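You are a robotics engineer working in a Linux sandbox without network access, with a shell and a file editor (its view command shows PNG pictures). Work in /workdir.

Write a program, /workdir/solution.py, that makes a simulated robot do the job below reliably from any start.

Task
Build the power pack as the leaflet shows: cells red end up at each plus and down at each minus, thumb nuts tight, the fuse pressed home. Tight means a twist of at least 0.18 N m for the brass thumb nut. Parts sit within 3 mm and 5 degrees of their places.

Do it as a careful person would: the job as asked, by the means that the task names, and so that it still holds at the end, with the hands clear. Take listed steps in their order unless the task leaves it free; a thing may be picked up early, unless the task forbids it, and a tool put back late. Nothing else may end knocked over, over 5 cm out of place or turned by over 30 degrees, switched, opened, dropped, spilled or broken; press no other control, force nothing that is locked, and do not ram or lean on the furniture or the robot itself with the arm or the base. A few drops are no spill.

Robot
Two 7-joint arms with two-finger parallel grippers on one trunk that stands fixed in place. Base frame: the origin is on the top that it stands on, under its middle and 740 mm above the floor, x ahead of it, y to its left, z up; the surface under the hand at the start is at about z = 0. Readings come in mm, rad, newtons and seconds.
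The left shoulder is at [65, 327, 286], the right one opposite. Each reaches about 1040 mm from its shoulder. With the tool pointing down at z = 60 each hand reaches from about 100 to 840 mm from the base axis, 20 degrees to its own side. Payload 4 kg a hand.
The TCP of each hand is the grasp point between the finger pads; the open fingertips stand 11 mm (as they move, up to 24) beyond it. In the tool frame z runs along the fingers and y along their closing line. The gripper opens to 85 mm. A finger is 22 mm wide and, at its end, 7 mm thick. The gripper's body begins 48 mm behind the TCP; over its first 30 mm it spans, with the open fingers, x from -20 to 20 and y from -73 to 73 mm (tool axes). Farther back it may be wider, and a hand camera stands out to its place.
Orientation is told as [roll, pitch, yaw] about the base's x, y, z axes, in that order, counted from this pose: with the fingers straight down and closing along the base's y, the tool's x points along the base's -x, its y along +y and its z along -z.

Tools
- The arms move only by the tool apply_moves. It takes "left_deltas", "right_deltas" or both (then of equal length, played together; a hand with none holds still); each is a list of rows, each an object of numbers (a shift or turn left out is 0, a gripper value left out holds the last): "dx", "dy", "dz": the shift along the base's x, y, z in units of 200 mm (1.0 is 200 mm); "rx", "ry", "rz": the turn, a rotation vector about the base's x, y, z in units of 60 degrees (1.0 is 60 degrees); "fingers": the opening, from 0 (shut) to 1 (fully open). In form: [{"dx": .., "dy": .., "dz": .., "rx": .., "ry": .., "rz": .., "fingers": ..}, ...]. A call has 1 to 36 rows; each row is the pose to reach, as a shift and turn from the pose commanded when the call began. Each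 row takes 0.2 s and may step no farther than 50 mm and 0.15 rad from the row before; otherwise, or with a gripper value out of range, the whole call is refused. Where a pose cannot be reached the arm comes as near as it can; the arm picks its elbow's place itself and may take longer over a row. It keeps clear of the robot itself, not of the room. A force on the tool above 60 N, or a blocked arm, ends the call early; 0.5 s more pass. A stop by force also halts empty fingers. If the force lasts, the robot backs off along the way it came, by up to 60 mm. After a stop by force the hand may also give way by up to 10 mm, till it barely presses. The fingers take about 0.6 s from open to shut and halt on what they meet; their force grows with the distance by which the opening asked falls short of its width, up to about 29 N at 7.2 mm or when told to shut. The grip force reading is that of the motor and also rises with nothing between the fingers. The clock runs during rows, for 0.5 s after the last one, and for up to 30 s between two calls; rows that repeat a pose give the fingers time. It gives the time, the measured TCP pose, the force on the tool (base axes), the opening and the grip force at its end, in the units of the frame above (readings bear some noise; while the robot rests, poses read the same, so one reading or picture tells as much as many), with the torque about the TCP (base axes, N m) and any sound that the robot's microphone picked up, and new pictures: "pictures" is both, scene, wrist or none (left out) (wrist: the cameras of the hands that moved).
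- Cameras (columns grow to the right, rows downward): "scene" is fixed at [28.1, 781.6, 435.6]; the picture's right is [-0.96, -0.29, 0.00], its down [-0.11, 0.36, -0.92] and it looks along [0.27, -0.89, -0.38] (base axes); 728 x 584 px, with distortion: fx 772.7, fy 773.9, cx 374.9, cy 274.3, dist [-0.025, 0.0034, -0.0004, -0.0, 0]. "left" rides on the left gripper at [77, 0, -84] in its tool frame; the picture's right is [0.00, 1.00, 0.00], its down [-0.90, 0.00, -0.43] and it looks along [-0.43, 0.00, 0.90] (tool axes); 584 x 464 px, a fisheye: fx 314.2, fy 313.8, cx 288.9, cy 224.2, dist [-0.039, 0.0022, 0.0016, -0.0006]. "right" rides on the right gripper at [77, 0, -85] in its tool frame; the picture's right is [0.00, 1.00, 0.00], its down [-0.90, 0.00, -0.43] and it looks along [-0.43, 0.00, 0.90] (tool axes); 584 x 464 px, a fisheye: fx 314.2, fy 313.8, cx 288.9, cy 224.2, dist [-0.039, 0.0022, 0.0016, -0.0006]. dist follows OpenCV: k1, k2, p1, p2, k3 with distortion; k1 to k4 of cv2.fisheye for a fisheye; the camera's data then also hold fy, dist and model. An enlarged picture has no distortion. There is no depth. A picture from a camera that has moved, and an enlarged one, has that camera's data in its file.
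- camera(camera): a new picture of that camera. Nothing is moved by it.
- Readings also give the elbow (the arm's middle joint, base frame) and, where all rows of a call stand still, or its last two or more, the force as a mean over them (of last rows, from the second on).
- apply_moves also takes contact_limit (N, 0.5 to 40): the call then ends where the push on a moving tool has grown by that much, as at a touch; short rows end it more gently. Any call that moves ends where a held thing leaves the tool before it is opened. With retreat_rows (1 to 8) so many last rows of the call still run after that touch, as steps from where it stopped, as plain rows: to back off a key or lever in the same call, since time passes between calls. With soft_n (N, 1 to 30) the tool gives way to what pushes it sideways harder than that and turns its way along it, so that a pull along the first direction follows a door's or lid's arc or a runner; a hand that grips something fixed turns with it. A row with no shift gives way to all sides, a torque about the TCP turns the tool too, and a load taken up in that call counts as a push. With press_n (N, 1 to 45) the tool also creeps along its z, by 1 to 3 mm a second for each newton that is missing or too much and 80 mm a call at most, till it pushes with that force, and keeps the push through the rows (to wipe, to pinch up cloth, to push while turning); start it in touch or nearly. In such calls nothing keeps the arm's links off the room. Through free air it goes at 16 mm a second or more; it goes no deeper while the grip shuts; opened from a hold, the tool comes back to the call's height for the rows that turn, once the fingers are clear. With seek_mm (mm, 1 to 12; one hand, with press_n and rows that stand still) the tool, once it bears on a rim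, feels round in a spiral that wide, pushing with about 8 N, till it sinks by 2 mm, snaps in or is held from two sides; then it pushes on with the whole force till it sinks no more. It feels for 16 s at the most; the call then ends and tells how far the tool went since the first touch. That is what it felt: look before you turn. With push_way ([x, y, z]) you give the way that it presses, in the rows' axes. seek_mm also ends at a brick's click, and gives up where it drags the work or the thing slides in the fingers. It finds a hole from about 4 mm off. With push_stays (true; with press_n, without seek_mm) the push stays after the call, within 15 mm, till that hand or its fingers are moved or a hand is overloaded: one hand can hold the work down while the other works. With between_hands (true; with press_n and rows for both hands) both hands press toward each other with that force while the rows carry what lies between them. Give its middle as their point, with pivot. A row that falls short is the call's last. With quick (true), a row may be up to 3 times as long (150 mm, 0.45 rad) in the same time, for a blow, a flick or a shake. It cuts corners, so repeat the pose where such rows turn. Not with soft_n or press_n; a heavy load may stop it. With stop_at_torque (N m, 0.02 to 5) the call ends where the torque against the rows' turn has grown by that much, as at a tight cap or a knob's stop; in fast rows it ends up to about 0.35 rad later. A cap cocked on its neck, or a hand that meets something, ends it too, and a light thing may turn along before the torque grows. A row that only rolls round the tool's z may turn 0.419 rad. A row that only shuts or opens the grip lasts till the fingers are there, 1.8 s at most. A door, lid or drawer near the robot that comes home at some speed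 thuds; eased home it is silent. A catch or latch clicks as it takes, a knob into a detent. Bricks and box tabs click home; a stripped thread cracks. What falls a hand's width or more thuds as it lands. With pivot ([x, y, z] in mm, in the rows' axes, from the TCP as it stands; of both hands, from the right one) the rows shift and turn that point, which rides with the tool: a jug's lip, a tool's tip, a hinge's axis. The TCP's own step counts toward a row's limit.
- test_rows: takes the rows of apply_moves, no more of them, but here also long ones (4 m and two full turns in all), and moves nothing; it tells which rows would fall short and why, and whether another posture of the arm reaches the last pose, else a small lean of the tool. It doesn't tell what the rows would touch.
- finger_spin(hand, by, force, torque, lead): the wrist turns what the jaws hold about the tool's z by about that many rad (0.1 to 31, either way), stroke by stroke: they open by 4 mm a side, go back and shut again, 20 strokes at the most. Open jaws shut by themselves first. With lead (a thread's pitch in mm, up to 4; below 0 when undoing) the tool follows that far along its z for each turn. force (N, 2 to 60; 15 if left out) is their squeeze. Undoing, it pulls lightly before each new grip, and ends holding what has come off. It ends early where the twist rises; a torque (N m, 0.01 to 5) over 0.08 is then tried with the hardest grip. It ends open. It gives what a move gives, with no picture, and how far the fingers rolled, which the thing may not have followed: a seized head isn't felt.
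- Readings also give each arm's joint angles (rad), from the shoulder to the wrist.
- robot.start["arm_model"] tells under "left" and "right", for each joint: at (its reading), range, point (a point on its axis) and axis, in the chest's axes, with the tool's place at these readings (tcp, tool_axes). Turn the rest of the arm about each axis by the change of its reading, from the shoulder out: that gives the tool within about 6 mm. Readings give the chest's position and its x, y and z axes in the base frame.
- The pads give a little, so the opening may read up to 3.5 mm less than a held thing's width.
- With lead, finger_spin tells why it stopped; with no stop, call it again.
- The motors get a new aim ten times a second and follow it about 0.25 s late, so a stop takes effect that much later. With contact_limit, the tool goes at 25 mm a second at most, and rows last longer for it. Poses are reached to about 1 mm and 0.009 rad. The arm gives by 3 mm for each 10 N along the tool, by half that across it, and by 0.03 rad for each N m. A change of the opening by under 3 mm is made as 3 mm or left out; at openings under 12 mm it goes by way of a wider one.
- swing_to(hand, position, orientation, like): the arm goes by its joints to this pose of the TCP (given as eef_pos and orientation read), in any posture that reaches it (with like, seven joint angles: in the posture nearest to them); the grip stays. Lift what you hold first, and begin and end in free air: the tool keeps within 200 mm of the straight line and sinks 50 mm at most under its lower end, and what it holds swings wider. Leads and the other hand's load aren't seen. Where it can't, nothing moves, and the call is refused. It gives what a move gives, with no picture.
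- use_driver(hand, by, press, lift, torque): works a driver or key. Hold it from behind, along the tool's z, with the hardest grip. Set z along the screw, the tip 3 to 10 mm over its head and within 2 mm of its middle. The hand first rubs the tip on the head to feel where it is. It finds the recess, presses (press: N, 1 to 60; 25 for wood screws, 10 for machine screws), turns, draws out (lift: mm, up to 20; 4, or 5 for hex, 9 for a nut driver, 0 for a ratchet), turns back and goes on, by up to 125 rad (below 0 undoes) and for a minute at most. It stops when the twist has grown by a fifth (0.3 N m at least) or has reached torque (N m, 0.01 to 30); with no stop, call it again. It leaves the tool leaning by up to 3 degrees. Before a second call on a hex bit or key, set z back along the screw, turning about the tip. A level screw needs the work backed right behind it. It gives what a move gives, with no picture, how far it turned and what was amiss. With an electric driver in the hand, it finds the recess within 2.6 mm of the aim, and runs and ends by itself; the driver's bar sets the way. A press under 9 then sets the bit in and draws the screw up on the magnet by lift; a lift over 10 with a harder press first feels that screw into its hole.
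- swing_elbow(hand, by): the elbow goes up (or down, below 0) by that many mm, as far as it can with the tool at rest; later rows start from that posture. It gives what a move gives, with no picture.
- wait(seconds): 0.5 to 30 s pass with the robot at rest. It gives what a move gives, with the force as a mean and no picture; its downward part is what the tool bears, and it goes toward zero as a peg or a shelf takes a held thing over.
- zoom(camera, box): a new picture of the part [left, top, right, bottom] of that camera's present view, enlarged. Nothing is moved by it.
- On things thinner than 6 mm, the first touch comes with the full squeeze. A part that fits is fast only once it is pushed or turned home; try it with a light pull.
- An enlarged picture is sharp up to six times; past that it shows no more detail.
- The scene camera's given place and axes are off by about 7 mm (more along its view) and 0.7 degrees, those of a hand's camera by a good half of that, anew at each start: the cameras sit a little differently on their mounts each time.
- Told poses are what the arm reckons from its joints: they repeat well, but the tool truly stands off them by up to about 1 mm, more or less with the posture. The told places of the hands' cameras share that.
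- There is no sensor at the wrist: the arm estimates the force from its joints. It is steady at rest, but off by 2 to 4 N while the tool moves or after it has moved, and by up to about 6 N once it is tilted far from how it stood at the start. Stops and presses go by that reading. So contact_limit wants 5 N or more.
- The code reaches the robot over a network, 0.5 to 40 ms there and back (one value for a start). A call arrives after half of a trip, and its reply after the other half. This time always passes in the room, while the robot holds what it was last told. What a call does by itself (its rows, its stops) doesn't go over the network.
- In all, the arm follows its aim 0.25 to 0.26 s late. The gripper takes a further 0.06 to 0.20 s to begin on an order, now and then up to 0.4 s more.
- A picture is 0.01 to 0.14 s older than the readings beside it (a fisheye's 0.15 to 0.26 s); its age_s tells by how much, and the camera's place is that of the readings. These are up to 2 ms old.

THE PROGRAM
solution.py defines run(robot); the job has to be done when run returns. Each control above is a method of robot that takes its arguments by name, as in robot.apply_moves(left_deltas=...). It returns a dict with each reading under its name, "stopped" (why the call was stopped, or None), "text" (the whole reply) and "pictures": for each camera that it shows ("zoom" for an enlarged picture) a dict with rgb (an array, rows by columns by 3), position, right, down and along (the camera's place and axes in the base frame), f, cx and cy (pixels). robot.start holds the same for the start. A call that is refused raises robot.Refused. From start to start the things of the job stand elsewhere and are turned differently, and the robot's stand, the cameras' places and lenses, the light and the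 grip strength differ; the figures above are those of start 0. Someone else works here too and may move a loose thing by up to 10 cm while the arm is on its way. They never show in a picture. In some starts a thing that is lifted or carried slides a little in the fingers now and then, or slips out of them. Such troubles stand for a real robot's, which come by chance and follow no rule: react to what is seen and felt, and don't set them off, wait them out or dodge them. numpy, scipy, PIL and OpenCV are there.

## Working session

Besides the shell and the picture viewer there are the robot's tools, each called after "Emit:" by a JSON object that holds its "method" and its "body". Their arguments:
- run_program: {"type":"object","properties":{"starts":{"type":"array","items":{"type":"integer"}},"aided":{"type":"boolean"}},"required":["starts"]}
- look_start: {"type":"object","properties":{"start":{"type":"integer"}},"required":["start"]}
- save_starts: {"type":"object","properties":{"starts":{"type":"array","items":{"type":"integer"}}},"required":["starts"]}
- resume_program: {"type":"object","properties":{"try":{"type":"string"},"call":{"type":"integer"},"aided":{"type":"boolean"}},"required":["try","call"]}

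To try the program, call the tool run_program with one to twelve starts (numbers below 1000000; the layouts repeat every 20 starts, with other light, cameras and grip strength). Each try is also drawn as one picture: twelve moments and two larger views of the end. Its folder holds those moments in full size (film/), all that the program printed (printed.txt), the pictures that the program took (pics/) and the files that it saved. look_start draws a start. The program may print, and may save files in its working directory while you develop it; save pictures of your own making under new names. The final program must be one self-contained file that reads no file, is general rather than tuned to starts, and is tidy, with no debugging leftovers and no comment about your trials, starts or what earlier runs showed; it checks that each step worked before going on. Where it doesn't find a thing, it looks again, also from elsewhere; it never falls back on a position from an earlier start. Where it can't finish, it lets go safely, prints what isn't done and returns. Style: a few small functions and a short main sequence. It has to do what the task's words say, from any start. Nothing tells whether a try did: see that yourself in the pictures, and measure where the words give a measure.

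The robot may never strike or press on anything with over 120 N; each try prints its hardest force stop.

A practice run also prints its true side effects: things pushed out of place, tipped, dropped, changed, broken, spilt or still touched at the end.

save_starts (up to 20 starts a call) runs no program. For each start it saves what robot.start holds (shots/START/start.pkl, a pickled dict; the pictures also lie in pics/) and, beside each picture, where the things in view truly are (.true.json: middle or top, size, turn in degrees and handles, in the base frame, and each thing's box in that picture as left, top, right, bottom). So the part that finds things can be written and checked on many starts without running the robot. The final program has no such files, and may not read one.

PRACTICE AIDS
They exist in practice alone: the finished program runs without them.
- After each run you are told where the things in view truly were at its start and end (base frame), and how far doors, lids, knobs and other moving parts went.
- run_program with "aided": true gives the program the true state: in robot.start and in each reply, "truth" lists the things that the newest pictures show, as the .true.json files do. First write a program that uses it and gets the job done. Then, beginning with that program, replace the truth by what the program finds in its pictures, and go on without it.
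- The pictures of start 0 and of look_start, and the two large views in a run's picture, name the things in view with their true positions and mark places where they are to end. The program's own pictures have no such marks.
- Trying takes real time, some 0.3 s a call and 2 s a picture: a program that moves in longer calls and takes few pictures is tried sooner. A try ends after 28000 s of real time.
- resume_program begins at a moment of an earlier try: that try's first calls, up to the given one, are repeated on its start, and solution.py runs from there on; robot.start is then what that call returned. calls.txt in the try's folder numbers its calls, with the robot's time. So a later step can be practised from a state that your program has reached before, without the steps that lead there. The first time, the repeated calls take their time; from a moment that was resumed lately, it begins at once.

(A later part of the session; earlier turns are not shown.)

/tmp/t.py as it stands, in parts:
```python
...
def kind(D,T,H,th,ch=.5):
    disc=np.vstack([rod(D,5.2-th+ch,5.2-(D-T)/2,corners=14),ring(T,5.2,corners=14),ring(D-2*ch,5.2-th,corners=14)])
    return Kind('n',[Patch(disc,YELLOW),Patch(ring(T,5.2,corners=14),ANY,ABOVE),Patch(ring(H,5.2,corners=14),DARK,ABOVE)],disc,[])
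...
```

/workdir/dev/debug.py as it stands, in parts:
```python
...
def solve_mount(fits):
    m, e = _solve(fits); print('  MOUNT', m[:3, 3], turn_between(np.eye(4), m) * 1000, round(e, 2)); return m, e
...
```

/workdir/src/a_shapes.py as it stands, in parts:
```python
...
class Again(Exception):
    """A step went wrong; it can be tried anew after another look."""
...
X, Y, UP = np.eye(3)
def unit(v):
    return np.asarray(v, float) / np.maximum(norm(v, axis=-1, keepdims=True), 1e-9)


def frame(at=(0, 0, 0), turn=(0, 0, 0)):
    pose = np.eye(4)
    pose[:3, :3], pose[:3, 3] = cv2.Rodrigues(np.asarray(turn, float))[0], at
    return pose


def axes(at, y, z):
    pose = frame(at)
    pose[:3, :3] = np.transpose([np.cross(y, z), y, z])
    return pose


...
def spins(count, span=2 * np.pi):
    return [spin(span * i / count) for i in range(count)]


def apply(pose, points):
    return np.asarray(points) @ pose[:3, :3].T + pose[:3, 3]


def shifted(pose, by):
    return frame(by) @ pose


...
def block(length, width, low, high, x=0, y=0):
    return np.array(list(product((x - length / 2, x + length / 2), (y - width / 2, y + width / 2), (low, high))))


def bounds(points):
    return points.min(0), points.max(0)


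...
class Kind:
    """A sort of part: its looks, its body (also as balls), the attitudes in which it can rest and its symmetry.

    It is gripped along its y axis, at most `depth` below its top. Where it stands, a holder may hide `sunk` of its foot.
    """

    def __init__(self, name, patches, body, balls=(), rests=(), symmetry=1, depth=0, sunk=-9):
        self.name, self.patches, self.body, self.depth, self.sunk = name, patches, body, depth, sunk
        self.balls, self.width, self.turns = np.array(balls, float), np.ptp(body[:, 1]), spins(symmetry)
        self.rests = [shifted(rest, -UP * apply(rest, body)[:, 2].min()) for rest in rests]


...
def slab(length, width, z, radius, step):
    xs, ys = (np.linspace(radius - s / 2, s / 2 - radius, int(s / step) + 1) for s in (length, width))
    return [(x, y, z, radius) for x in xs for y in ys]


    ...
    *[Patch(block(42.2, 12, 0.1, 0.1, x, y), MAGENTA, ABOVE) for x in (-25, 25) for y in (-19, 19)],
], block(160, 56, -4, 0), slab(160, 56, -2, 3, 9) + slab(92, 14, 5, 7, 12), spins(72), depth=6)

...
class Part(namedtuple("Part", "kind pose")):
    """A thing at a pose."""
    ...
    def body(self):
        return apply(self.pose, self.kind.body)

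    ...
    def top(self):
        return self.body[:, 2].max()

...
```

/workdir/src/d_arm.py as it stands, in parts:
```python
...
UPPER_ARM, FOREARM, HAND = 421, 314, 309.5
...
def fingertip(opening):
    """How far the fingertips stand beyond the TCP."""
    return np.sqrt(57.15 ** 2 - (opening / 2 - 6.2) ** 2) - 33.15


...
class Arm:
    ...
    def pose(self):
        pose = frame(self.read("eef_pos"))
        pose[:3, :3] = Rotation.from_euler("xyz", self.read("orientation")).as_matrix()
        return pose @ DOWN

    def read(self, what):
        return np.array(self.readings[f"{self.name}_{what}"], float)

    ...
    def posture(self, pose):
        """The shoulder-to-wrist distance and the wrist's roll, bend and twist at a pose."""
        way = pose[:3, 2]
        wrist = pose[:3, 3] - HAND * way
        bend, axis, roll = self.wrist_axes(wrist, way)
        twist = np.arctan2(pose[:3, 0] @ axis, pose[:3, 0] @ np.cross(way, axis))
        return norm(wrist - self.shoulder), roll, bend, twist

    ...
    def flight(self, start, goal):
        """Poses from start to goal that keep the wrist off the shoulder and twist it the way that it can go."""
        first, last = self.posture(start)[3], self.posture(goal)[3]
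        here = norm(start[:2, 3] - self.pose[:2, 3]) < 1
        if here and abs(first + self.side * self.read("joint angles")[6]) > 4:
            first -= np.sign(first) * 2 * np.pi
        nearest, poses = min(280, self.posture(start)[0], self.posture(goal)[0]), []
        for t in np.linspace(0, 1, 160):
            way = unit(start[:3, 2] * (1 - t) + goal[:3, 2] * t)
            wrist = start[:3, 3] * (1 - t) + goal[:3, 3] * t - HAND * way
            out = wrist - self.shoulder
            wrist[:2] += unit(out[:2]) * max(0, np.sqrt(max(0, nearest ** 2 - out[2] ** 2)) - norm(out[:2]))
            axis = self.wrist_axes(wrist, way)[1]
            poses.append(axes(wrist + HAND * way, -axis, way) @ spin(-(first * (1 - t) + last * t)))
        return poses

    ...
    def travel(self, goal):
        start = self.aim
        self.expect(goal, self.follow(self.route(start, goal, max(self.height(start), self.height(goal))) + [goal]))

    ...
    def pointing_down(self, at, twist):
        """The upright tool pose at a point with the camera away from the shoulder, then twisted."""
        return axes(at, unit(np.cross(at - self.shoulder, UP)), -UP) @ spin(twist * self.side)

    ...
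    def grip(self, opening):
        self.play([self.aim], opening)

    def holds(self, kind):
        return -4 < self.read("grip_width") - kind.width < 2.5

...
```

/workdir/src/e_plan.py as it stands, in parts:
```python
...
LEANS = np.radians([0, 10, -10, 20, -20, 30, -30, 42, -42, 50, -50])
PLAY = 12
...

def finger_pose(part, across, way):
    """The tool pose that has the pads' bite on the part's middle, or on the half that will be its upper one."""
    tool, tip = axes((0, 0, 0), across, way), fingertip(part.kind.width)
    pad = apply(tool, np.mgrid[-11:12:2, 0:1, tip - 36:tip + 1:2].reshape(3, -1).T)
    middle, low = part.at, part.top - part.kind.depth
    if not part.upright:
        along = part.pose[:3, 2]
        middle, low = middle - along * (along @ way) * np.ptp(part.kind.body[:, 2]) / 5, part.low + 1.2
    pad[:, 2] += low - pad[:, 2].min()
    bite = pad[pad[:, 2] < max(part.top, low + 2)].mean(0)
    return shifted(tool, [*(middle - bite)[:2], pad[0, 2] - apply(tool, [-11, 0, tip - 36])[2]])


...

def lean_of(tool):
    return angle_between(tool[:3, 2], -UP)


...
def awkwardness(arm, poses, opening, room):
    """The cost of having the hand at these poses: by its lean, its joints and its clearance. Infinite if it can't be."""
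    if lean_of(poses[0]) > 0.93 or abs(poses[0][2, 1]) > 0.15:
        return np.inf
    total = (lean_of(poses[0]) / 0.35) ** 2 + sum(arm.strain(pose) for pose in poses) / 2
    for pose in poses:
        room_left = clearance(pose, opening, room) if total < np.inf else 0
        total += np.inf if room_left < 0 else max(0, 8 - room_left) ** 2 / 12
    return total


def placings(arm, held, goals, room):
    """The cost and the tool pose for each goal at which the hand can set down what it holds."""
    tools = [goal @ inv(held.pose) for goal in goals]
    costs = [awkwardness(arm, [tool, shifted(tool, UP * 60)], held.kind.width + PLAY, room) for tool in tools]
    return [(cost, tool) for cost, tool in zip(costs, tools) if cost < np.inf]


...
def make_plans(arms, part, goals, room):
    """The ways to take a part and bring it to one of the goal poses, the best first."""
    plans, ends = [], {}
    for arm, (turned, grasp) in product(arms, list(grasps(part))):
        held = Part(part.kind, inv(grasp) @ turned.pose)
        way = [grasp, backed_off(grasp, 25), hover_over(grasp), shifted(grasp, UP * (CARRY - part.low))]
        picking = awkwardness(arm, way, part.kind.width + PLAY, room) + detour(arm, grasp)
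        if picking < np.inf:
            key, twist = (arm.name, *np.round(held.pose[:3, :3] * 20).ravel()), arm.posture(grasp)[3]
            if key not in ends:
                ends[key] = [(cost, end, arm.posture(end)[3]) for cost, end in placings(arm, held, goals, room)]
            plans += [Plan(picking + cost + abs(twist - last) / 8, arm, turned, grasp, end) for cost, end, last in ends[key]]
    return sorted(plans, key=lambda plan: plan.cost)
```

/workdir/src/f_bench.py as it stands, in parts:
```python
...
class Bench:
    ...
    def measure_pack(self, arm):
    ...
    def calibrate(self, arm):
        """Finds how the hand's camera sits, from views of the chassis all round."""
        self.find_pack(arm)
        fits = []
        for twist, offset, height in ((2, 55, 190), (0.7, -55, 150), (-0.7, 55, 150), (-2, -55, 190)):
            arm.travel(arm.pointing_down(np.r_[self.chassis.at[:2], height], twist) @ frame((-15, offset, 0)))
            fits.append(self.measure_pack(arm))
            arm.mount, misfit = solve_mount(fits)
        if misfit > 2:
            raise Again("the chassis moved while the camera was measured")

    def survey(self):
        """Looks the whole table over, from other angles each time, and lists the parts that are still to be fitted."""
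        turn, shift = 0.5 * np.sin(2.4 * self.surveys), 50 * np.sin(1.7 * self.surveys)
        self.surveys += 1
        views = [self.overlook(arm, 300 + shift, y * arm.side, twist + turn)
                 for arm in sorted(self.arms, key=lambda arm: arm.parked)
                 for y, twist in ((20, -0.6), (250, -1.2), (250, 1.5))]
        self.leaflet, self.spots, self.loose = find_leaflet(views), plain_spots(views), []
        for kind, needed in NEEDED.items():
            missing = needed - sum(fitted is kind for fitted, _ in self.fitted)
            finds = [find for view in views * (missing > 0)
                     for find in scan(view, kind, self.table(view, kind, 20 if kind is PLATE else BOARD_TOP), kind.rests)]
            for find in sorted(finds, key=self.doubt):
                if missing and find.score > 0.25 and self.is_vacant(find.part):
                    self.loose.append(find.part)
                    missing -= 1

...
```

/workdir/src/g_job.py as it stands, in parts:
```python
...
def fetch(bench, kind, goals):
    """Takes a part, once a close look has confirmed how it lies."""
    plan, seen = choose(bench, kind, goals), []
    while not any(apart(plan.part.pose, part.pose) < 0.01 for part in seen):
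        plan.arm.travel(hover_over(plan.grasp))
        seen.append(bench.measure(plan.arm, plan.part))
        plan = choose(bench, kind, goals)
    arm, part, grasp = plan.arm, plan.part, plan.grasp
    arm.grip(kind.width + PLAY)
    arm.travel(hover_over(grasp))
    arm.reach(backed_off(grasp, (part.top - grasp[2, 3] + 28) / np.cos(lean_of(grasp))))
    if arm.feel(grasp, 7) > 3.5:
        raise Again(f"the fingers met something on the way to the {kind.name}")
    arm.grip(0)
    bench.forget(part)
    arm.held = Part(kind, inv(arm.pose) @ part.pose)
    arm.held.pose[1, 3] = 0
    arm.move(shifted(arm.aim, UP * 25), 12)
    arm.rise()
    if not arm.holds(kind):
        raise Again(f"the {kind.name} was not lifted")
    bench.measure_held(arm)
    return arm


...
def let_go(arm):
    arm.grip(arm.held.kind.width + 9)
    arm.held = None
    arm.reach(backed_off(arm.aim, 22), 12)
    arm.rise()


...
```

```bash
cd /workdir; cat > dev/ed.py <<'E'
def sub(f,a,b,n=1):
    f='/workdir/src/'+[x for x in __import__('os').listdir('/workdir/src') if x.startswith(f+'_')][0]
    s=open(f).read(); assert s.count(a)==n,(f,a,s.count(a)); open(f,'w').write(s.replace(a,b))
def between(f,a,b,new):
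    """replaces from the start of a up to the start of b"""
    f='/workdir/src/'+[x for x in __import__('os').listdir('/workdir/src') if x.startswith(f+'_')][0]
    s=open(f).read(); assert s.count(a)==1,(a,s.count(a)); i=s.index(a); j=s.index(b,i+1) if b else len(s)
    open(f,'w').write(s[:i]+new+s[j:])
E
python3 - <<'E'
import sys; sys.path.insert(0,'dev')
from ed import *
sub('d',"""        nearest, poses = min(280, self.posture(start)[0], self.posture(goal)[0]), []
        for t in np.linspace(0, 1, 160):
            way = unit(start[:3, 2] * (1 - t) + goal[:3, 2] * t)
            wrist = start[:3, 3] * (1 - t) + goal[:3, 3] * t - HAND * way
            out = wrist - self.shoulder
            wrist[:2] += unit(out[:2]) * max(0, np.sqrt(max(0, nearest ** 2 - out[2] ** 2)) - norm(out[:2]))
""","""        ends = np.array([apply(pose, -UP * HAND) - self.shoulder for pose in (start, goal)])
        nearest, narrowest, poses = min(280, *norm(ends, axis=1)), min(260, *norm(ends[:, :2], axis=1)), []
        for t in np.linspace(0, 1, 160):
            way = unit(start[:3, 2] * (1 - t) + goal[:3, 2] * t)
            wrist = start[:3, 3] * (1 - t) + goal[:3, 3] * t - HAND * way
            out = wrist - self.shoulder
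            radius = np.sqrt(max(narrowest ** 2, nearest ** 2 - out[2] ** 2))
            wrist[:2] += unit(out[:2]) * max(0, radius - norm(out[:2]))
""")
sub('a',"""    It is gripped along its y axis, at most `depth` below its top. Where it stands, a holder may hide `sunk` of its foot.
""","""    It is gripped along its y axis, where it is `grip` wide. Where it stands, the fingers go `depth` below its top,
    and a holder may hide `sunk` of its foot.
""")
sub('a',"symmetry=1, depth=0, sunk=-9):","symmetry=1, depth=0, sunk=-9, grip=None):")
sub('a',"""np.ptp(body[:, 1]), spins(symmetry)
""","""np.ptp(body[:, 1]), spins(symmetry)
        self.grip = grip or self.width
""")
sub('a',"], block(160, 56, -4, 0), slab(160, 56, -2, 3, 9) + slab(92, 14, 5, 7, 12), spins(72), depth=6)",
"], np.vstack([block(160, 56, -4, 0), block(92, 14, 0, 12)]), slab(160, 56, -2, 3, 9) + slab(92, 14, 5, 7, 12),\n    spins(72), depth=10.5, grip=11.5)")
between('e',"def finger_pose","def lean_of",'''def finger_pose(part, across, down, lean):
    """The tool pose that has the pads' bite on the part's middle, or on the half that will be its upper one."""
    square, tool, tip = axes(part.at, across, down), frame(turn=Y * lean), fingertip(part.kind.grip)
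    pad = apply(tool, np.mgrid[-11:12:2, 0:1, tip - 36:tip + 1:2].reshape(3, -1).T)
    low, high = bounds(apply(inv(square), part.body))
    deepest, middle = (low[2] + part.kind.depth, 0) if part.upright else (high[2] - 1.2, np.sin(lean) * low[0] * 0.4)
    sink = deepest - pad[:, 2].max()
    bite = pad[pad[:, 2] + sink > low[2]].mean(0)
    return square @ shifted(tool, (middle - bite[0], 0, sink))


def grasps(part):
    """Every way to take a part: the part, turned so that the fingers close along its y, and the tool pose."""
    options = [Part(part.kind, part.pose @ turn) for turn in part.kind.turns[:(len(part.kind.turns) + 1) // 2]]
    levelest = min(abs(option.pose[2, 1]) for option in options)
    for turned in options:
        x, across, z = turned.pose[:3, :3].T
        if abs(across[2]) < levelest + 0.06:
            down = min((z, -z) if part.upright else (x, -x), key=lambda v: v[2])
            for side, lean in product((1, -1), LEANS):
                yield turned, finger_pose(turned, across * side, down, lean)


''')
sub('e',"abs(poses[0][2, 1]) > 0.15","abs(poses[0][2, 1]) > 0.5")
sub('e',"held.kind.width + PLAY","held.kind.grip + PLAY")
sub('e',"part.kind.width + PLAY","part.kind.grip + PLAY")
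sub('d',"- kind.width < 2.5","- kind.grip < 2.5")
sub('g',"arm.grip(kind.width + PLAY)","arm.grip(kind.grip + PLAY)")
sub('g',"arm.held.kind.width + 9","arm.held.kind.grip + 9")
between('f',"        fits = []\n        for twist","    def survey",'''        fits, (x, y, _) = [], self.chassis.at
        for twist, offset, height in ((2, 55, 190), (0.7, -55, 150), (-0.7, 55, 150), (-2, -55, 190)):
            with suppress(Again):
                arm.travel(arm.pointing_down(np.array([max(x, 215), y, height]), twist) @ frame((-15, offset, 0)))
                fits.append(self.measure_pack(arm))
                arm.mount, misfit = solve_mount(fits)
        if len(fits) < 3 or misfit > 2:
            raise Again("the views of the chassis do not agree")

''')
E
grep -n "\.width" src/*.py | cut -c1-170; cat dev/off.py
```

```text
src/a_shapes.py:115:        self.balls, self.width, self.turns = np.array(balls, float), np.ptp(body[:, 1]), spins(symmetry)
src/a_shapes.py:116:        self.grip = grip or self.width
src/c_find.py:22:    points, normals, colours = outline(view, kind, part.pose, kind.width / 8)
src/c_find.py:35:    scale, blur = view.data["f"] / norm(places - view.at, axis=1).min(), max(1.2, kind.width / 24)
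src/c_find.py:37:    blobs = contrast(blurred(view, kind.width * scale / 4) - blurred(view, kind.width * scale), kind.patches[0].colour)
src/f_bench.py:62:        places = grid((70, 620), (-560, 480), height, max(2.5, kind.width / 14))
src/g_job.py:147:    start, stops = backed_off(tool, fingertip(NUT.width)) @ spin(-STROKE / 2), 0
"""offline harness: loads the sources without running"""
import glob,pickle,json,sys,os,time
import numpy as np
np.set_printoptions(suppress=True, precision=2, linewidth=200)
src=''.join(open(f).read() for f in sorted(glob.glob('/workdir/src/[a-z]_*.py')))
open('/tmp/all.py','w').write(src)
exec(compile(src,'/tmp/all.py','exec'))
class Fake:
    class Refused(Exception): pass
    def __init__(s,n): s.start=pickle.load(open(f'/workdir/shots/{n}/start.pkl','rb'))
    def camera(s,camera): return {'pictures':s.start['pictures']}
def load_pic(path):
    d=json.load(open(path+'.json')); d['rgb']=cv2.imread(path+'.png')[:,:,::-1]
    return d
```

Emit:
{"method": "run_program", "body": {"starts": [44,57,56,46,45,49,58,55], "aided": true}}

```text
start 44: the program ran to its end; ended at 1264 s after 692 calls; force stops 0; side effects: none; picture: runs/028_start44/film.png
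truly, at the start (base frame, mm): power pack chassis middle [221.0, -39.0, 45.0], turned 168.0 degrees; pack cell middle [213.0, 261.0, 41.0], turned 16.0 degrees; pack cell middle [265.0, 196.0, 41.0], turned -86.0 degrees; pack cell middle [310.0, 270.0, 41.0], turned -86.0 degrees; pack cell middle [315.0, 200.0, 41.0], turned -86.0 degrees; pack cell middle [360.0, 273.0, 41.0], turned -86.0 degrees; pack cell middle [365.0, 204.0, 41.0], turned -86.0 degrees; pack cell middle [410.0, 277.0, 41.0], turned -86.0 degrees; pack cell middle [415.0, 207.0, 41.0], turned -86.0 degrees; contact plate middle [412.0, -271.0, 28.0], turned -91.0 degrees; spacer tube middle [318.0, -219.0, 42.0], turned -91.0 degrees; spacer tube middle [316.0, -319.0, 42.0], turned -91.0 degrees; brass thumb nut middle [202.0, -138.0, 9.0], turned -52.0 degrees; brass thumb nut middle [201.0, -374.0, 16.0], turned -93.0 degrees; yellow fuse middle [187.0, -214.0, 13.0], turned 111.0 degrees; pack cells board middle [338.0, 237.0, 12.0], turned -86.0 degrees
truly, at the end (base frame, mm): power pack chassis middle [223.0, -38.0, 45.0], turned 167.0 degrees; pack cell middle [264.0, -30.0, 40.0], turned 20.0 degrees; pack cell middle [240.0, -24.0, 40.0], turned -143.0 degrees; pack cell middle [231.0, -59.0, 40.0], turned 96.0 degrees; pack cell middle [191.0, -12.0, 40.0], turned -83.0 degrees; pack cell middle [256.0, -65.0, 40.0], turned -1.0 degrees; pack cell middle [207.0, -53.0, 40.0], turned -87.0 degrees; pack cell middle [182.0, -47.0, 40.0], turned 5.0 degrees; pack cell middle [215.0, -18.0, 40.0], turned -88.0 degrees; contact plate middle [223.0, -38.0, 81.0], turned 166.0 degrees; brass thumb nut middle [157.0, -23.0, 84.0], turned -160.0 degrees; brass thumb nut middle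 [289.0, -54.0, 84.0], turned -162.0 degrees; yellow fuse middle [224.0, -39.0, 93.0], turned -14.0 degrees; blue work shirt middle [296.0, 641.0, 41.0], its own corners (two of the hem, then the upper outer ends) [[340.0, 776.0, 2.0], [314.0, 640.0, 1.0], [220.0, 726.0, 3.0], [374.0, 710.0, 1.0]], the middle of its top edge [288.0, 502.0, 9.0], 13% lying open

start 57: the program ran to its end; ended at 386 s after 279 calls; force stops 0; side effects: pp cell7 is still touched; picture: runs/028_start57/film.png
truly, at the start (base frame, mm): power pack chassis middle [241.0, 87.0, 45.0], turned -15.0 degrees; pack cell middle [141.0, 319.0, 9.0], turned 90.0 degrees; pack cell middle [260.0, 261.0, 41.0], turned -90.0 degrees; pack cell middle [310.0, 331.0, 41.0], turned -90.0 degrees; pack cell middle [310.0, 261.0, 41.0], turned -90.0 degrees; pack cell middle [360.0, 331.0, 41.0], turned -90.0 degrees; pack cell middle [360.0, 261.0, 41.0], turned -90.0 degrees; pack cell middle [410.0, 331.0, 41.0], turned -90.0 degrees; pack cell middle [410.0, 261.0, 41.0], turned -90.0 degrees; contact plate middle [424.0, -217.0, 28.0], turned -86.0 degrees; spacer tube middle [326.0, -173.0, 42.0], turned -86.0 degrees; spacer tube middle [333.0, -273.0, 42.0], turned -86.0 degrees; brass thumb nut middle [230.0, -145.0, 16.0], turned 42.0 degrees; brass thumb nut middle [248.0, -325.0, 16.0], turned 159.0 degrees; yellow fuse middle [220.0, -246.0, 13.0], turned 1.0 degrees; power pack leaflet middle [609.0, 17.0, 133.0], turned -90.0 degrees
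truly, at the end (base frame, mm): power pack chassis middle [241.0, 87.0, 45.0], turned -15.0 degrees; pack cell middle [141.0, 319.0, 9.0], turned 90.0 degrees; pack cell middle [260.0, 261.0, 41.0], turned -90.0 degrees; pack cell middle [310.0, 331.0, 41.0], turned -90.0 degrees; pack cell middle [310.0, 261.0, 41.0], turned -90.0 degrees; pack cell middle [249.0, 67.0, 40.0], turned -135.0 degrees; pack cell middle [200.0, 79.0, 40.0], turned -89.0 degrees; pack cell middle [411.0, 70.0, 185.0], turned -149.0 degrees; pack cell middle [209.0, 114.0, 40.0], turned 32.0 degrees; contact plate middle [424.0, -217.0, 28.0], turned -86.0 degrees; spacer tube middle [326.0, -173.0, 42.0], turned -86.0 degrees; spacer tube middle [333.0, -273.0, 42.0], turned -86.0 degrees; brass thumb nut middle [230.0, -145.0, 16.0], turned 42.0 degrees; brass thumb nut middle [248.0, -325.0, 16.0], turned 159.0 degrees; yellow fuse middle [220.0, -246.0, 13.0], turned 1.0 degrees; power pack leaflet middle [609.0, 17.0, 133.0], turned -90.0 degrees

start 56: the program ran to its end; ended at 1613 s after 798 calls; force stops 0; side effects: none; picture: runs/028_start56/film.png
truly, at the start (base frame, mm): power pack chassis middle [167.0, -31.0, 45.0], turned -137.0 degrees; pack cell middle [202.0, 295.0, 41.0], turned -86.0 degrees; pack cell middle [207.0, 225.0, 41.0], turned -86.0 degrees; pack cell middle [252.0, 298.0, 41.0], turned -86.0 degrees; pack cell middle [257.0, 228.0, 41.0], turned -86.0 degrees; pack cell middle [302.0, 301.0, 41.0], turned -86.0 degrees; pack cell middle [307.0, 231.0, 41.0], turned -86.0 degrees; pack cell middle [352.0, 304.0, 41.0], turned -86.0 degrees; pack cell middle [357.0, 234.0, 41.0], turned -86.0 degrees; contact plate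 middle [372.0, -283.0, 28.0], turned -87.0 degrees; spacer tube middle [275.0, -238.0, 42.0], turned -87.0 degrees; spacer tube middle [280.0, -338.0, 42.0], turned -87.0 degrees; brass thumb nut middle [146.0, -237.0, 16.0], turned -64.0 degrees; brass thumb nut middle [192.0, -337.0, 16.0], turned 74.0 degrees; yellow fuse middle [147.0, -290.0, 13.0], turned -142.0 degrees; power pack leaflet middle [551.0, -3.0, 133.0], turned -90.0 degrees
truly, at the end (base frame, mm): power pack chassis middle [167.0, -32.0, 45.0], turned -138.0 degrees; pack cell middle [183.0, 6.0, 40.0], turned -73.0 degrees; pack cell middle [128.0, -44.0, 40.0], turned -104.0 degrees; pack cell middle [152.0, -71.0, 40.0], turned -78.0 degrees; pack cell middle [189.0, -37.0, 40.0], turned -92.0 degrees; pack cell middle [170.0, -54.0, 40.0], turned 62.0 degrees; pack cell middle [146.0, -27.0, 40.0], turned -88.0 degrees; pack cell middle [164.0, -10.0, 40.0], turned 29.0 degrees; pack cell middle [207.0, -20.0, 40.0], turned -119.0 degrees; contact plate middle [166.0, -33.0, 81.0], turned 42.0 degrees; spacer tube middle [217.0, 14.0, 38.0], turned -88.0 degrees; spacer tube middle [117.0, -78.0, 38.0], turned -78.0 degrees; brass thumb nut middle [217.0, 14.0, 84.0], turned -104.0 degrees; brass thumb nut middle [117.0, -78.0, 84.0], turned 52.0 degrees; yellow fuse middle [147.0, -290.0, 13.0], turned -142.0 degrees; blue work shirt middle [246.0, 640.0, 41.0], its own corners (two of the hem, then the upper outer ends) [[290.0, 776.0, 2.0], [264.0, 640.0, 1.0], [170.0, 726.0, 3.0], [324.0, 710.0, 1.0]], the middle of its top edge [238.0, 502.0, 9.0], 13% lying open

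start 46: the program ran to its end; ended at 1236 s after 692 calls; force stops 0; side effects: none; picture: runs/028_start46/film.png
truly, at the start (base frame, mm): power pack chassis middle [206.0, -45.0, 45.0], turned -33.0 degrees; pack cell middle [212.0, 292.0, 41.0], turned -89.0 degrees; pack cell middle [213.0, 222.0, 41.0], turned -89.0 degrees; pack cell middle [262.0, 292.0, 41.0], turned -89.0 degrees; pack cell middle [263.0, 222.0, 41.0], turned -89.0 degrees; pack cell middle [312.0, 293.0, 41.0], turned -89.0 degrees; pack cell middle [313.0, 223.0, 41.0], turned -89.0 degrees; pack cell middle [362.0, 293.0, 41.0], turned -89.0 degrees; pack cell middle [363.0, 223.0, 41.0], turned -89.0 degrees; contact plate middle [380.0, -266.0, 28.0], turned -90.0 degrees; spacer tube middle [285.0, -216.0, 42.0], turned -90.0 degrees; spacer tube middle [285.0, -316.0, 42.0], turned -90.0 degrees; brass thumb nut middle [143.0, -167.0, 16.0], turned 32.0 degrees; brass thumb nut middle [195.0, -336.0, 16.0], turned -90.0 degrees; yellow fuse middle [195.0, -266.0, 24.0], turned -90.0 degrees; power pack leaflet middle [560.0, -10.0, 133.0], turned -90.0 degrees
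truly, at the end (base frame, mm): power pack chassis middle [203.0, -52.0, 45.0], turned -47.0 degrees; pack cell middle [164.0, -37.0, 40.0], turned -104.0 degrees; pack cell middle [215.0, -91.0, 40.0], turned -107.0 degrees; pack cell middle [242.0, -67.0, 40.0], turned -105.0 degrees; pack cell middle [208.0, -30.0, 40.0], turned -124.0 degrees; pack cell middle [199.0, -73.0, 40.0], turned 166.0 degrees; pack cell middle [225.0, -48.0, 40.0], turned 30.0 degrees; pack cell middle [181.0, -55.0, 40.0], turned -31.0 degrees; pack cell middle [191.0, -12.0, 40.0], turned -14.0 degrees; contact plate middle [203.0, -53.0, 81.0], turned -47.0 degrees; brass thumb nut middle [156.0, -2.0, 84.0], turned -71.0 degrees; brass thumb nut middle [249.0, -102.0, 84.0], turned -148.0 degrees; yellow fuse middle [203.0, -53.0, 93.0], turned -47.0 degrees; blue work shirt middle [246.0, 641.0, 41.0], its own corners (two of the hem, then the upper outer ends) [[290.0, 776.0, 2.0], [264.0, 640.0, 1.0], [170.0, 726.0, 3.0], [324.0, 710.0, 1.0]], the middle of its top edge [238.0, 502.0, 9.0], 13% lying open

start 45: the program ran to its end; ended at 1519 s after 834 calls; force stops 0; side effects: none; picture: runs/028_start45/film.png
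truly, at the start (base frame, mm): power pack chassis middle [329.0, -46.0, 45.0], turned 77.0 degrees; pack cell middle [256.0, 238.0, 41.0], turned -92.0 degrees; pack cell middle [254.0, 168.0, 41.0], turned -92.0 degrees; pack cell middle [306.0, 237.0, 41.0], turned -92.0 degrees; pack cell middle [304.0, 167.0, 41.0], turned -92.0 degrees; pack cell middle [356.0, 236.0, 41.0], turned -92.0 degrees; pack cell middle [354.0, 166.0, 41.0], turned -92.0 degrees; pack cell middle [406.0, 234.0, 41.0], turned -92.0 degrees; pack cell middle [469.0, 142.0, 41.0], turned -90.0 degrees; contact plate middle [429.0, -295.0, 28.0], turned -88.0 degrees; spacer tube middle [332.0, -249.0, 42.0], turned -88.0 degrees; spacer tube middle [336.0, -349.0, 42.0], turned -88.0 degrees; brass thumb nut middle [242.0, -232.0, 16.0], turned -88.0 degrees; brass thumb nut middle [197.0, -360.0, 16.0], turned 21.0 degrees; yellow fuse middle [232.0, -271.0, 13.0], turned -164.0 degrees; power pack leaflet middle [616.0, -79.0, 133.0], turned -90.0 degrees
truly, at the end (base frame, mm): power pack chassis middle [331.0, -43.0, 45.0], turned 75.0 degrees; pack cell middle [338.0, -83.0, 40.0], turned -121.0 degrees; pack cell middle [359.0, -11.0, 40.0], turned -93.0 degrees; pack cell middle [310.0, -49.0, 40.0], turned -94.0 degrees; pack cell middle [323.0, -2.0, 40.0], turned -76.0 degrees; pack cell middle [317.0, -25.0, 40.0], turned -89.0 degrees; pack cell middle [352.0, -35.0, 40.0], turned -92.0 degrees; pack cell middle [345.0, -59.0, 40.0], turned 31.0 degrees; pack cell middle [303.0, -74.0, 40.0], turned -60.0 degrees; contact plate middle [331.0, -42.0, 81.0], turned 74.0 degrees; spacer tube middle [349.0, 23.0, 38.0], turned -62.0 degrees; brass thumb nut middle [349.0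, 23.0, 84.0], turned -125.0 degrees; brass thumb nut middle [313.0, -108.0, 84.0], turned -19.0 degrees; yellow fuse middle [283.0, -38.0, 9.0], turned -104.0 degrees; blue work shirt middle [296.0, 591.0, 41.0], its own corners (two of the hem, then the upper outer ends) [[340.0, 726.0, 2.0], [314.0, 590.0, 1.0], [220.0, 676.0, 3.0], [374.0, 660.0, 1.0]], the middle of its top edge [288.0, 452.0, 9.0], 13% lying open

start 49: the program ran to its end; ended at 1590 s after 824 calls; force stops 0; side effects: none; picture: runs/028_start49/film.png
truly, at the start (base frame, mm): power pack chassis middle [304.0, 20.0, 45.0], turned 34.0 degrees; pack cell middle [262.0, 306.0, 41.0], turned -94.0 degrees; pack cell middle [257.0, 236.0, 41.0], turned -94.0 degrees; pack cell middle [312.0, 302.0, 41.0], turned -94.0 degrees; pack cell middle [307.0, 233.0, 41.0], turned -94.0 degrees; pack cell middle [362.0, 299.0, 41.0], turned -94.0 degrees; pack cell middle [357.0, 229.0, 41.0], turned -94.0 degrees; pack cell middle [412.0, 295.0, 41.0], turned -94.0 degrees; pack cell middle [460.0, 206.0, 41.0], turned 32.0 degrees; contact plate middle [408.0, -265.0, 28.0], turned -89.0 degrees; spacer tube middle [312.0, -217.0, 42.0], turned -89.0 degrees; spacer tube middle [314.0, -317.0, 42.0], turned -89.0 degrees; brass thumb nut middle [210.0, -223.0, 16.0], turned -61.0 degrees; brass thumb nut middle [196.0, -366.0, 16.0], turned 27.0 degrees; yellow fuse middle [190.0, -263.0, 13.0], turned 29.0 degrees; power pack leaflet middle [610.0, -10.0, 133.0], turned -90.0 degrees
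truly, at the end (base frame, mm): power pack chassis middle [307.0, 21.0, 45.0], turned 32.0 degrees; pack cell middle [308.0, 43.0, 40.0], turned -91.0 degrees; pack cell middle [329.0, 57.0, 40.0], turned -87.0 degrees; pack cell middle [287.0, 30.0, 40.0], turned -111.0 degrees; pack cell middle [266.0, 17.0, 40.0], turned -48.0 degrees; contact plate middle [308.0, 21.0, 81.0], turned 32.0 degrees; spacer tube middle [250.0, -15.0, 38.0], turned -86.0 degrees; brass thumb nut middle [250.0, -16.0, 84.0], turned -83.0 degrees; brass thumb nut middle [365.0, 57.0, 84.0], turned -6.0 degrees; yellow fuse middle [190.0, -263.0, 13.0], turned 29.0 degrees; pack parts board middle [313.0, -267.0, 14.0], turned -89.0 degrees

start 58: the program ran to its end; ended at 1269 s after 651 calls; force stops 0; side effects: none; picture: runs/028_start58/film.png
truly, at the start (base frame, mm): power pack chassis middle [159.0, 40.0, 45.0], turned 85.0 degrees; pack cell middle [214.0, 319.0, 41.0], turned -89.0 degrees; pack cell middle [215.0, 249.0, 41.0], turned -89.0 degrees; pack cell middle [264.0, 320.0, 41.0], turned -89.0 degrees; pack cell middle [265.0, 250.0, 41.0], turned -89.0 degrees; pack cell middle [314.0, 321.0, 41.0], turned -89.0 degrees; pack cell middle [315.0, 251.0, 41.0], turned -89.0 degrees; pack cell middle [364.0, 322.0, 41.0], turned -89.0 degrees; pack cell middle [430.0, 244.0, 41.0], turned 29.0 degrees; contact plate middle [372.0, -200.0, 28.0], turned -89.0 degrees; spacer tube middle [276.0, -152.0, 42.0], turned -89.0 degrees; spacer tube middle [278.0, -252.0, 42.0], turned -89.0 degrees; brass thumb nut middle [177.0, -173.0, 16.0], turned 15.0 degrees; brass thumb nut middle [168.0, -284.0, 16.0], turned -88.0 degrees; yellow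 fuse middle [155.0, -243.0, 13.0], turned -89.0 degrees; power pack leaflet middle [560.0, 40.0, 133.0], turned -90.0 degrees
truly, at the end (base frame, mm): power pack chassis middle [160.0, 36.0, 45.0], turned 82.0 degrees; pack cell middle [144.0, 51.0, 40.0], turned -65.0 degrees; pack cell middle [140.0, 26.0, 40.0], turned 40.0 degrees; pack cell middle [183.0, 70.0, 40.0], turned -101.0 degrees; pack cell middle [148.0, 76.0, 40.0], turned -103.0 degrees; pack cell middle [173.0, -4.0, 40.0], turned -51.0 degrees; pack cell middle [180.0, 45.0, 40.0], turned -83.0 degrees; pack cell middle [176.0, 21.0, 40.0], turned 114.0 degrees; pack cell middle [137.0, 1.0, 40.0], turned -8.0 degrees; contact plate middle [160.0, 36.0, 81.0], turned 81.0 degrees; spacer tube middle [169.0, 103.0, 38.0], turned -76.0 degrees; spacer tube middle [151.0, -31.0, 38.0], turned -80.0 degrees; brass thumb nut middle [169.0, 103.0, 84.0], turned -40.0 degrees; brass thumb nut middle [151.0, -31.0, 84.0], turned -170.0 degrees; yellow fuse middle [160.0, 37.0, 93.0], turned -99.0 degrees; blue work shirt middle [246.0, 691.0, 41.0], its own corners (two of the hem, then the upper outer ends) [[290.0, 826.0, 2.0], [264.0, 690.0, 1.0], [170.0, 776.0, 3.0], [324.0, 760.0, 1.0]], the middle of its top edge [238.0, 552.0, 9.0], 13% lying open

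start 55: the program ran to its end; ended at 1369 s after 702 calls; force stops 0; side effects: none; picture: runs/028_start55/film.png
truly, at the start (base frame, mm): power pack chassis middle [317.0, 56.0, 45.0], turned 95.0 degrees; pack cell middle [257.0, 342.0, 41.0], turned -90.0 degrees; pack cell middle [257.0, 272.0, 41.0], turned -90.0 degrees; pack cell middle [307.0, 342.0, 41.0], turned -90.0 degrees; pack cell middle [307.0, 272.0, 41.0], turned -90.0 degrees; pack cell middle [357.0, 342.0, 41.0], turned -90.0 degrees; pack cell middle [357.0, 272.0, 41.0], turned -90.0 degrees; pack cell middle [407.0, 342.0, 41.0], turned -90.0 degrees; pack cell middle [475.0, 260.0, 41.0], turned 156.0 degrees; contact plate middle [427.0, -230.0, 28.0], turned -94.0 degrees; spacer tube middle [335.0, -174.0, 42.0], turned -94.0 degrees; spacer tube middle [328.0, -274.0, 42.0], turned -94.0 degrees; brass thumb nut middle [247.0, -148.0, 16.0], turned -94.0 degrees; brass thumb nut middle [205.0, -318.0, 16.0], turned 14.0 degrees; yellow fuse middle [242.0, -217.0, 24.0], turned -94.0 degrees; power pack leaflet middle [605.0, 26.0, 133.0], turned -90.0 degrees
truly, at the end (base frame, mm): power pack chassis middle [318.0, 52.0, 45.0], turned 93.0 degrees; pack cell middle [300.0, 64.0, 40.0], turned -90.0 degrees; pack cell middle [299.0, 89.0, 40.0], turned -84.0 degrees; pack cell middle [337.0, 40.0, 40.0], turned -104.0 degrees; pack cell middle [335.0, 91.0, 40.0], turned -86.0 degrees; pack cell middle [336.0, 65.0, 40.0], turned -103.0 degrees; pack cell middle [302.0, 13.0, 40.0], turned -43.0 degrees; pack cell middle [301.0, 39.0, 40.0], turned 74.0 degrees; pack cell middle [338.0, 15.0, 40.0], turned 157.0 degrees; contact plate middle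 [318.0, 52.0, 81.0], turned 92.0 degrees; spacer tube middle [315.0, 120.0, 38.0], turned -74.0 degrees; spacer tube middle [321.0, -16.0, 38.0], turned -77.0 degrees; brass thumb nut middle [315.0, 120.0, 84.0], turned -135.0 degrees; brass thumb nut middle [321.0, -16.0, 84.0], turned -1.0 degrees; yellow fuse middle [318.0, 51.0, 93.0], turned -88.0 degrees; blue work shirt middle [296.0, 690.0, 41.0], its own corners (two of the hem, then the upper outer ends) [[340.0, 826.0, 2.0], [314.0, 690.0, 1.0], [220.0, 776.0, 3.0], [374.0, 760.0, 1.0]], the middle of its top edge [288.0, 552.0, 9.0], 13% lying open
```

```bash
cd /workdir; awk 'NR%6==1' /tmp/mon.txt | tr '\n' ';'; echo; cat > dev/sum.sh <<'E'
#!/bin/bash
# sum.sh run-folder-prefix : short account of tries
for d in /workdir/runs/$1*; do echo "== $(basename $d) $(grep '^STEP' $d/log.txt | tail -1)"; grep -h "^STEP\|Trouble\|Not done\|!!\|Error\|thud\|crack\|left the tool" $d/log.txt | sed 's/^STEP \([0-9]*\) .*/S\1/; s/^ *\(#[0-9]* [0-9.]*\) .* \(heard.*\|stopped in.*\)/\1 \2/; s/; the commanded.*//; s/^Trouble: //' | cut -c1-${2:-120} | awk '/^S[0-9]/{s=$0;next}{print s": "$0}' | uniq -c | sed 's/^ *1 //; s/^ *//'; tail -n 8 $d/printed.txt | cut -c1-200; done
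E
dev/sum.sh 028
```

```text
14:35:01 1 310 0.08;14:41:02 33 1142 3.10;14:47:02 29 1093 0.65;14:53:02 29 1070 0.31;14:59:02 13 701 0.58;
== 028_start44 STEP 17 press_fuse  real 1205
== 028_start45 STEP 16 install fuse real 1229
S16: #670 1222.8 heard: thud
S16: the right hand did not get there: out of reach.
2 S16: the fuse is not where it was.
S16: no fuse is within reach.
2 S16: the fuse is not where it was.
S16: Not done: the fuse; pressing it home
== 028_start46 STEP 17 press_fuse  real 1192
S5: the cell is not in the fingers as it was.
== 028_start49 STEP 16 install fuse real 1107
4 S16: the fingers met something on the way to the fuse.
2 S16: the fuse was not lifted.
S16: Not done: the fuse; pressing it home
== 028_start55 STEP 17 press_fuse  real 1299
S5: #186 268.2 stopped in row 5 (left hand): the held thing left the tool
S5: the left hand did not get there: stopped in row 5 (left hand): the held thing left the tool
S11: #400 540.9 stopped in row 3 (right hand): the held thing left the tool
S11: the contact plate was not lifted.
== 028_start56 STEP 16 install fuse real 1241
S12: the thumb nut was not lifted.
S13: the fingers met something on the way to the nut.
6 S16: no fuse is within reach.
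S16: Not done: the fuse; pressing it home
== 028_start57 STEP 4 install cell real 344
6 S4: the left hand did not get there: out of reach.
S4: Not done: a cell at plus; a cell at minus; a cell at minus; a cell at minus; a cell at minus; a spacer tube; a spacer tu
== 028_start58 STEP 17 press_fuse  real 1210
S16: the fuse is not in the fingers as it was.
```

```bash
cd /workdir; pkill -f "sleep 60"; f(){ grep -v "^  fit" $1 | grep -B$2 -A$3 -m1 "$4" | sed 's/ M\[[^]]*\]//' | cut -c1-${5:-250}; echo; }; f runs/028_start57/log.txt 14 12 Trouble 330;  f runs/028_start55/log.txt 8 1 "#186 " 150; f runs/028_start55/log.txt 6 1 "#400 " 150; grep -B8 -A3 -m1 Trouble runs/028_start46/log.txt | sed 's/ M\[[^]]*\]//' | cut -c1-170
```

```text
  #245 321.4 l apply n2  p[164.1 599.9 329.9] o[  -0.2   -0.3 -109.4] F[ 0.   0.1 -0.6] w85.2/0.0
  test_rows right right hand would fall short: row 27, 28, 29, 30, 31, 32 (row 27: joint 6, 7 at its end (1 is at the shoulder); short by 5.0 mm and 1.484 rad; another posture of the arm reaches the last pose)
  PLAN cell [410.69 326.92  40.5 ] [280.   -40.    13.15] None 24.7s
  #247 323.2 r apply n2  p[ 165.  -600.1  329.4] o[ -0.1   0.1 108.9] F[ 0.9 -1.4  1.7] w26.8/0.1
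  PLAN cell [410.69 326.92  40.5 ] [200.   -60.    13.15] ('left', 15.33, 'lean', 50, 40) 3.2s
  #249 324.4 l apply n1  p[164.1 599.9 329.8] o[  -0.2   -0.3 -109.4] F[ 0.   0.1 -0.6] w30.8/0.0
  #250 327.4 l apply n12  p[423.9 368.3 107.4] o[   0.3  -50.  -108.8] F[-0.3  1.1  2.2] w30.8/0.1
  #251 328.1 l apply n1  p[420.8 360.2 100.6] o[   0.2  -50.  -108.8] F[1.5 2.  2.6] w30.8/0.0
  #252 330.0 l apply n5 {'contact_limit': 7} p[413.3 335.2  78.3] o[   0.2  -50.  -108.8] F[0.3 1.6 1.2] w30.8/0.1
  FEEL left -0.6
  #253 330.9 l apply n1  p[412.9 335.3  78.3] o[   0.1  -50.  -108.2] F[0.1 2.2 1.5] w18.0/25.1
  #254 332.0 l apply n3  p[413.1 335.3 103.2] o[   0.3  -50.  -108.3] F[ 0.4  1.4 -0.5] w18.0/25.1
  #255 333.7 l apply n6  p[413.1 335.5 180.2] o[   0.3  -49.9 -108.3] F[-0.3  2.4 -0.7] w18.0/24.9
  #258 356.3 l apply n20  p[423.8  90.9 179.8] o[  -4.7    9.7 -125.8] F[-2.9  0.7 -1.1] w17.6/25.3 left hand out of reach, approached as far as the arm can: row 11 (row 11: joint 1 at its end (1 is at the shoulder); short by 13.0 mm and 0.07 rad)
Trouble: the left hand did not get there: out of reach.
  #259 357.0 l apply n1  p[423.6  91.4 179.7] o[  -4.7    9.7 -125.7] F[-3.   0.7 -1.1] w17.6/24.8
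  #260 357.7 r apply n1  p[ 165.  -600.1  329.4] o[ -0.1   0.1 108.9] F[ 1.7 -1.3  2.2] w26.8/0.1
  #261 359.0 r apply n1  p[ 165.2 -599.9  329.8] o[  0.    0.1 108.9] F[ 1.3 -1.6  2.1] w85.2/0.0
  #262 360.1 l apply n22  p[412.  83. 190.] o[  -5.7    7.5 -139.4] F[-1.3  2.  -1.7] w17.6/24.9 left hand out of reach, approached as far as the arm can: row 3 (row 3: joint 1 at its end (1 is at the shoulder); short by 11.0 mm and 0.122 rad)
Trouble: the left hand did not get there: out of reach.
  #263 360.9 l apply n1  p[412.   83.  189.9] o[  -5.7    7.5 -139.4] F[-1.3  2.  -1.6] w17.6/24.9
  #264 361.6 r apply n1  p[ 165.2 -599.9  329.8] o[  0.    0.1 108.9] F[ 1.  -1.6  1.8] w85.2/0.1
  #265 362.3 r apply n1  p[ 165.2 -599.9  329.8] o[  0.    0.1 108.9] F[ 1.1 -1.4  2.1] w85.2/0.1
  #266 363.3 l apply n20  p[401.9  77.2 197.6] o[  -6.2    5.6 -150.3] F[-0.5  1.3 -0.9] w17.6/24.8 left hand out of reach, approached as far as the arm can: row 2 (row 2: joint 1 at its end (1 is at the shoulder); short by 6.0 mm and 0.07 rad)
Trouble: the left hand did not get there: out of reach.
  #267 364.0 l apply n1  p[402.1  77.1 197.5] o[  -6.2    5.6 -150.3] F[-0.5  1.3 -0.9] w17.6/24.9
  #268 364.7 r apply n1  p[ 165.2 -599.9  329.8] o[  0.    0.1 108.9] F[ 1.1 -1.5  2.2] w85.2/0.0

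  #177 258.8 l apply n1  p[408.  338.8 134.2] o[  0.1  -0.3 165.3] F[-1.5 -1.9 -0.5] w31.0/0.1
  #178 259.7 l apply n2  p[407.4 339.9 134.1] o[  0.2  -0.3 165.8] F[-1.2 -1.7 -0.5] w31.0/0.2
  #179 260.4 l apply n1  p[406.9 339.7 100.5] o[  0.2  -0.3 165.8] F[ 0.2 -1.6  0.9] w31.0/0.0
  #180 261.9 l apply n3 {'contact_limit': 7} p[406.7 341.   78.5] o[  0.1  -0.3 165.8] F[-1.5 -0.4  0.4] w31.0/0.1
  FEEL left -0.4
  #181 262.8 l apply n1  p[406.6 340.7  79.4] o[  0.1  -0.2 165.8] F[-0.7 -1.3  1.5] w18.0/33.1
  #182 263.9 l apply n3  p[406.3 340.  104.1] o[  0.2  -0.3 165.7] F[ 0.6 -0.5 -0.2] w18.0/33.0
  #183 265.6 l apply n6  p[407.  339.8 181.6] o[  0.1  -0.3 165.8] F[ 0.1 -0.8 -0.3] w18.0/32.8
  #186 268.2 l apply n11  p[375.2 203.6 185.1] o[ -0.1  -0.7 132.1] F[-1.3 -0.6  0.1] w0.0/26.4 heard: thud stopped in row 5 (left hand): the held thi
Trouble: the left hand did not get there: stopped in row 5 (left hand): the held thing left the tool; the commanded pose is now the measured one.

  #395 535.9 r apply n1  p[ 427.  -211.5  131.2] o[ -0.1 -10.2 -94.8] F[2.2 0.1 0.3] w22.7/0.1
  #396 536.8 r apply n2  p[ 426.9 -214.1  131.8] o[ -0.1 -10.2 -93.9] F[ 2.4 -0.7 -1.3] w22.7/0.2
  #397 537.7 r apply n2  p[ 425.9 -225.9   63.4] o[ -0.2 -10.3 -93.9] F[ 0.7 -0.3 -0.4] w22.7/0.0
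  #398 538.8 r apply n2 {'contact_limit': 7} p[ 425.4 -227.8   51.2] o[ -0.1 -10.3 -93.9] F[ 0.5 -1.2  2.6] w22.7/0.0
  FEEL left 0.2
  #399 539.7 r apply n1  p[ 425.4 -227.8   51.2] o[ -0.3  -9.8 -93.9] F[ 0.6 -0.4  2.6] w11.2/32.7
  #400 540.9 r apply n3  p[ 425.4 -228.2   76.4] o[ -0.3  -9.8 -93.9] F[ 1.6 -0.6  0.5] w0.0/26.7 stopped in row 3 (right hand): the held thing left t
  #401 542.4 r apply n5  p[ 425.2 -227.9  141.3] o[ -0.3  -9.8 -93.9] F[ 0.9 -1.  -1.7] w0.0/26.9

  fit116 chassis s=0.99 at[208.87 -46.     0.55] d[ 0.47 -0.77 -0.05] turn[-0.1  0.  -0.1] z[-0.  0.  1.]
  fit117 cell s=0.42 at[187.49 -54.22 150.35] d[ 0.78 -1.09  0.39] turn[-0.   3.4 -0. ] z[-0.05  0.02 -1.  ]
  fit118 cell s=0.24 at[181.97 -51.39 152.01] d[ 1.11 -0.15 -0.1 ] turn[-0.2 -0.8 -0. ] z[ 0.02 -0.   -1.  ]
  fit119 cell s=0.22 at[183.11 -52.05 146.34] d[ 1.79 -0.45  0.04] turn[ 0.1 -2.4  0. ] z[ 0.04 -0.01 -1.  ]
  fit120 cell s=0.30 at[190.58 -54.99 147.55] d[ 0.14 -0.86 -2.65] turn[-0.4  0.5 -0.1] z[-0.    0.01 -1.  ]
  fit121 cell s=0.32 at[190.39 -54.95 148.  ] d[ 3.41 -0.88  2.14] turn[-0.4  0.4 -0.1] z[-0.    0.01 -1.  ]
  fit122 cell s=0.13 at[191.43 -54.36 155.37] d[ 0.99  0.06 -0.04] turn[-0.1  4.1 -0. ] z[-0.07  0.02 -1.  ]
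  fit123 cell s=0.47 at[184.72 -53.17 156.87] d[ 1.9  -0.93 -0.27] turn[-0.2  1.1 -0. ] z[-0.01  0.01 -1.  ]
Trouble: the cell is not in the fingers as it was.
  #255 301.5 l apply n1  p[164.5 600.  330.5] o[   0.     0.1 -108.7] F[ 0.1 -1.3 -2.4] w85.3/0.1
  #256 302.2 l apply n1  p[164.6 600.  330.5] o[   0.     0.1 -108.7] F[ 0.  -1.3 -2.4] w85.3/0.0
  #257 303.0 r apply n1  p[191.8 -55.3 189. ] o[  0.4  10.7 -18.4] F[ 4.3 -2.1 -1.9] w18.3/42.2
```

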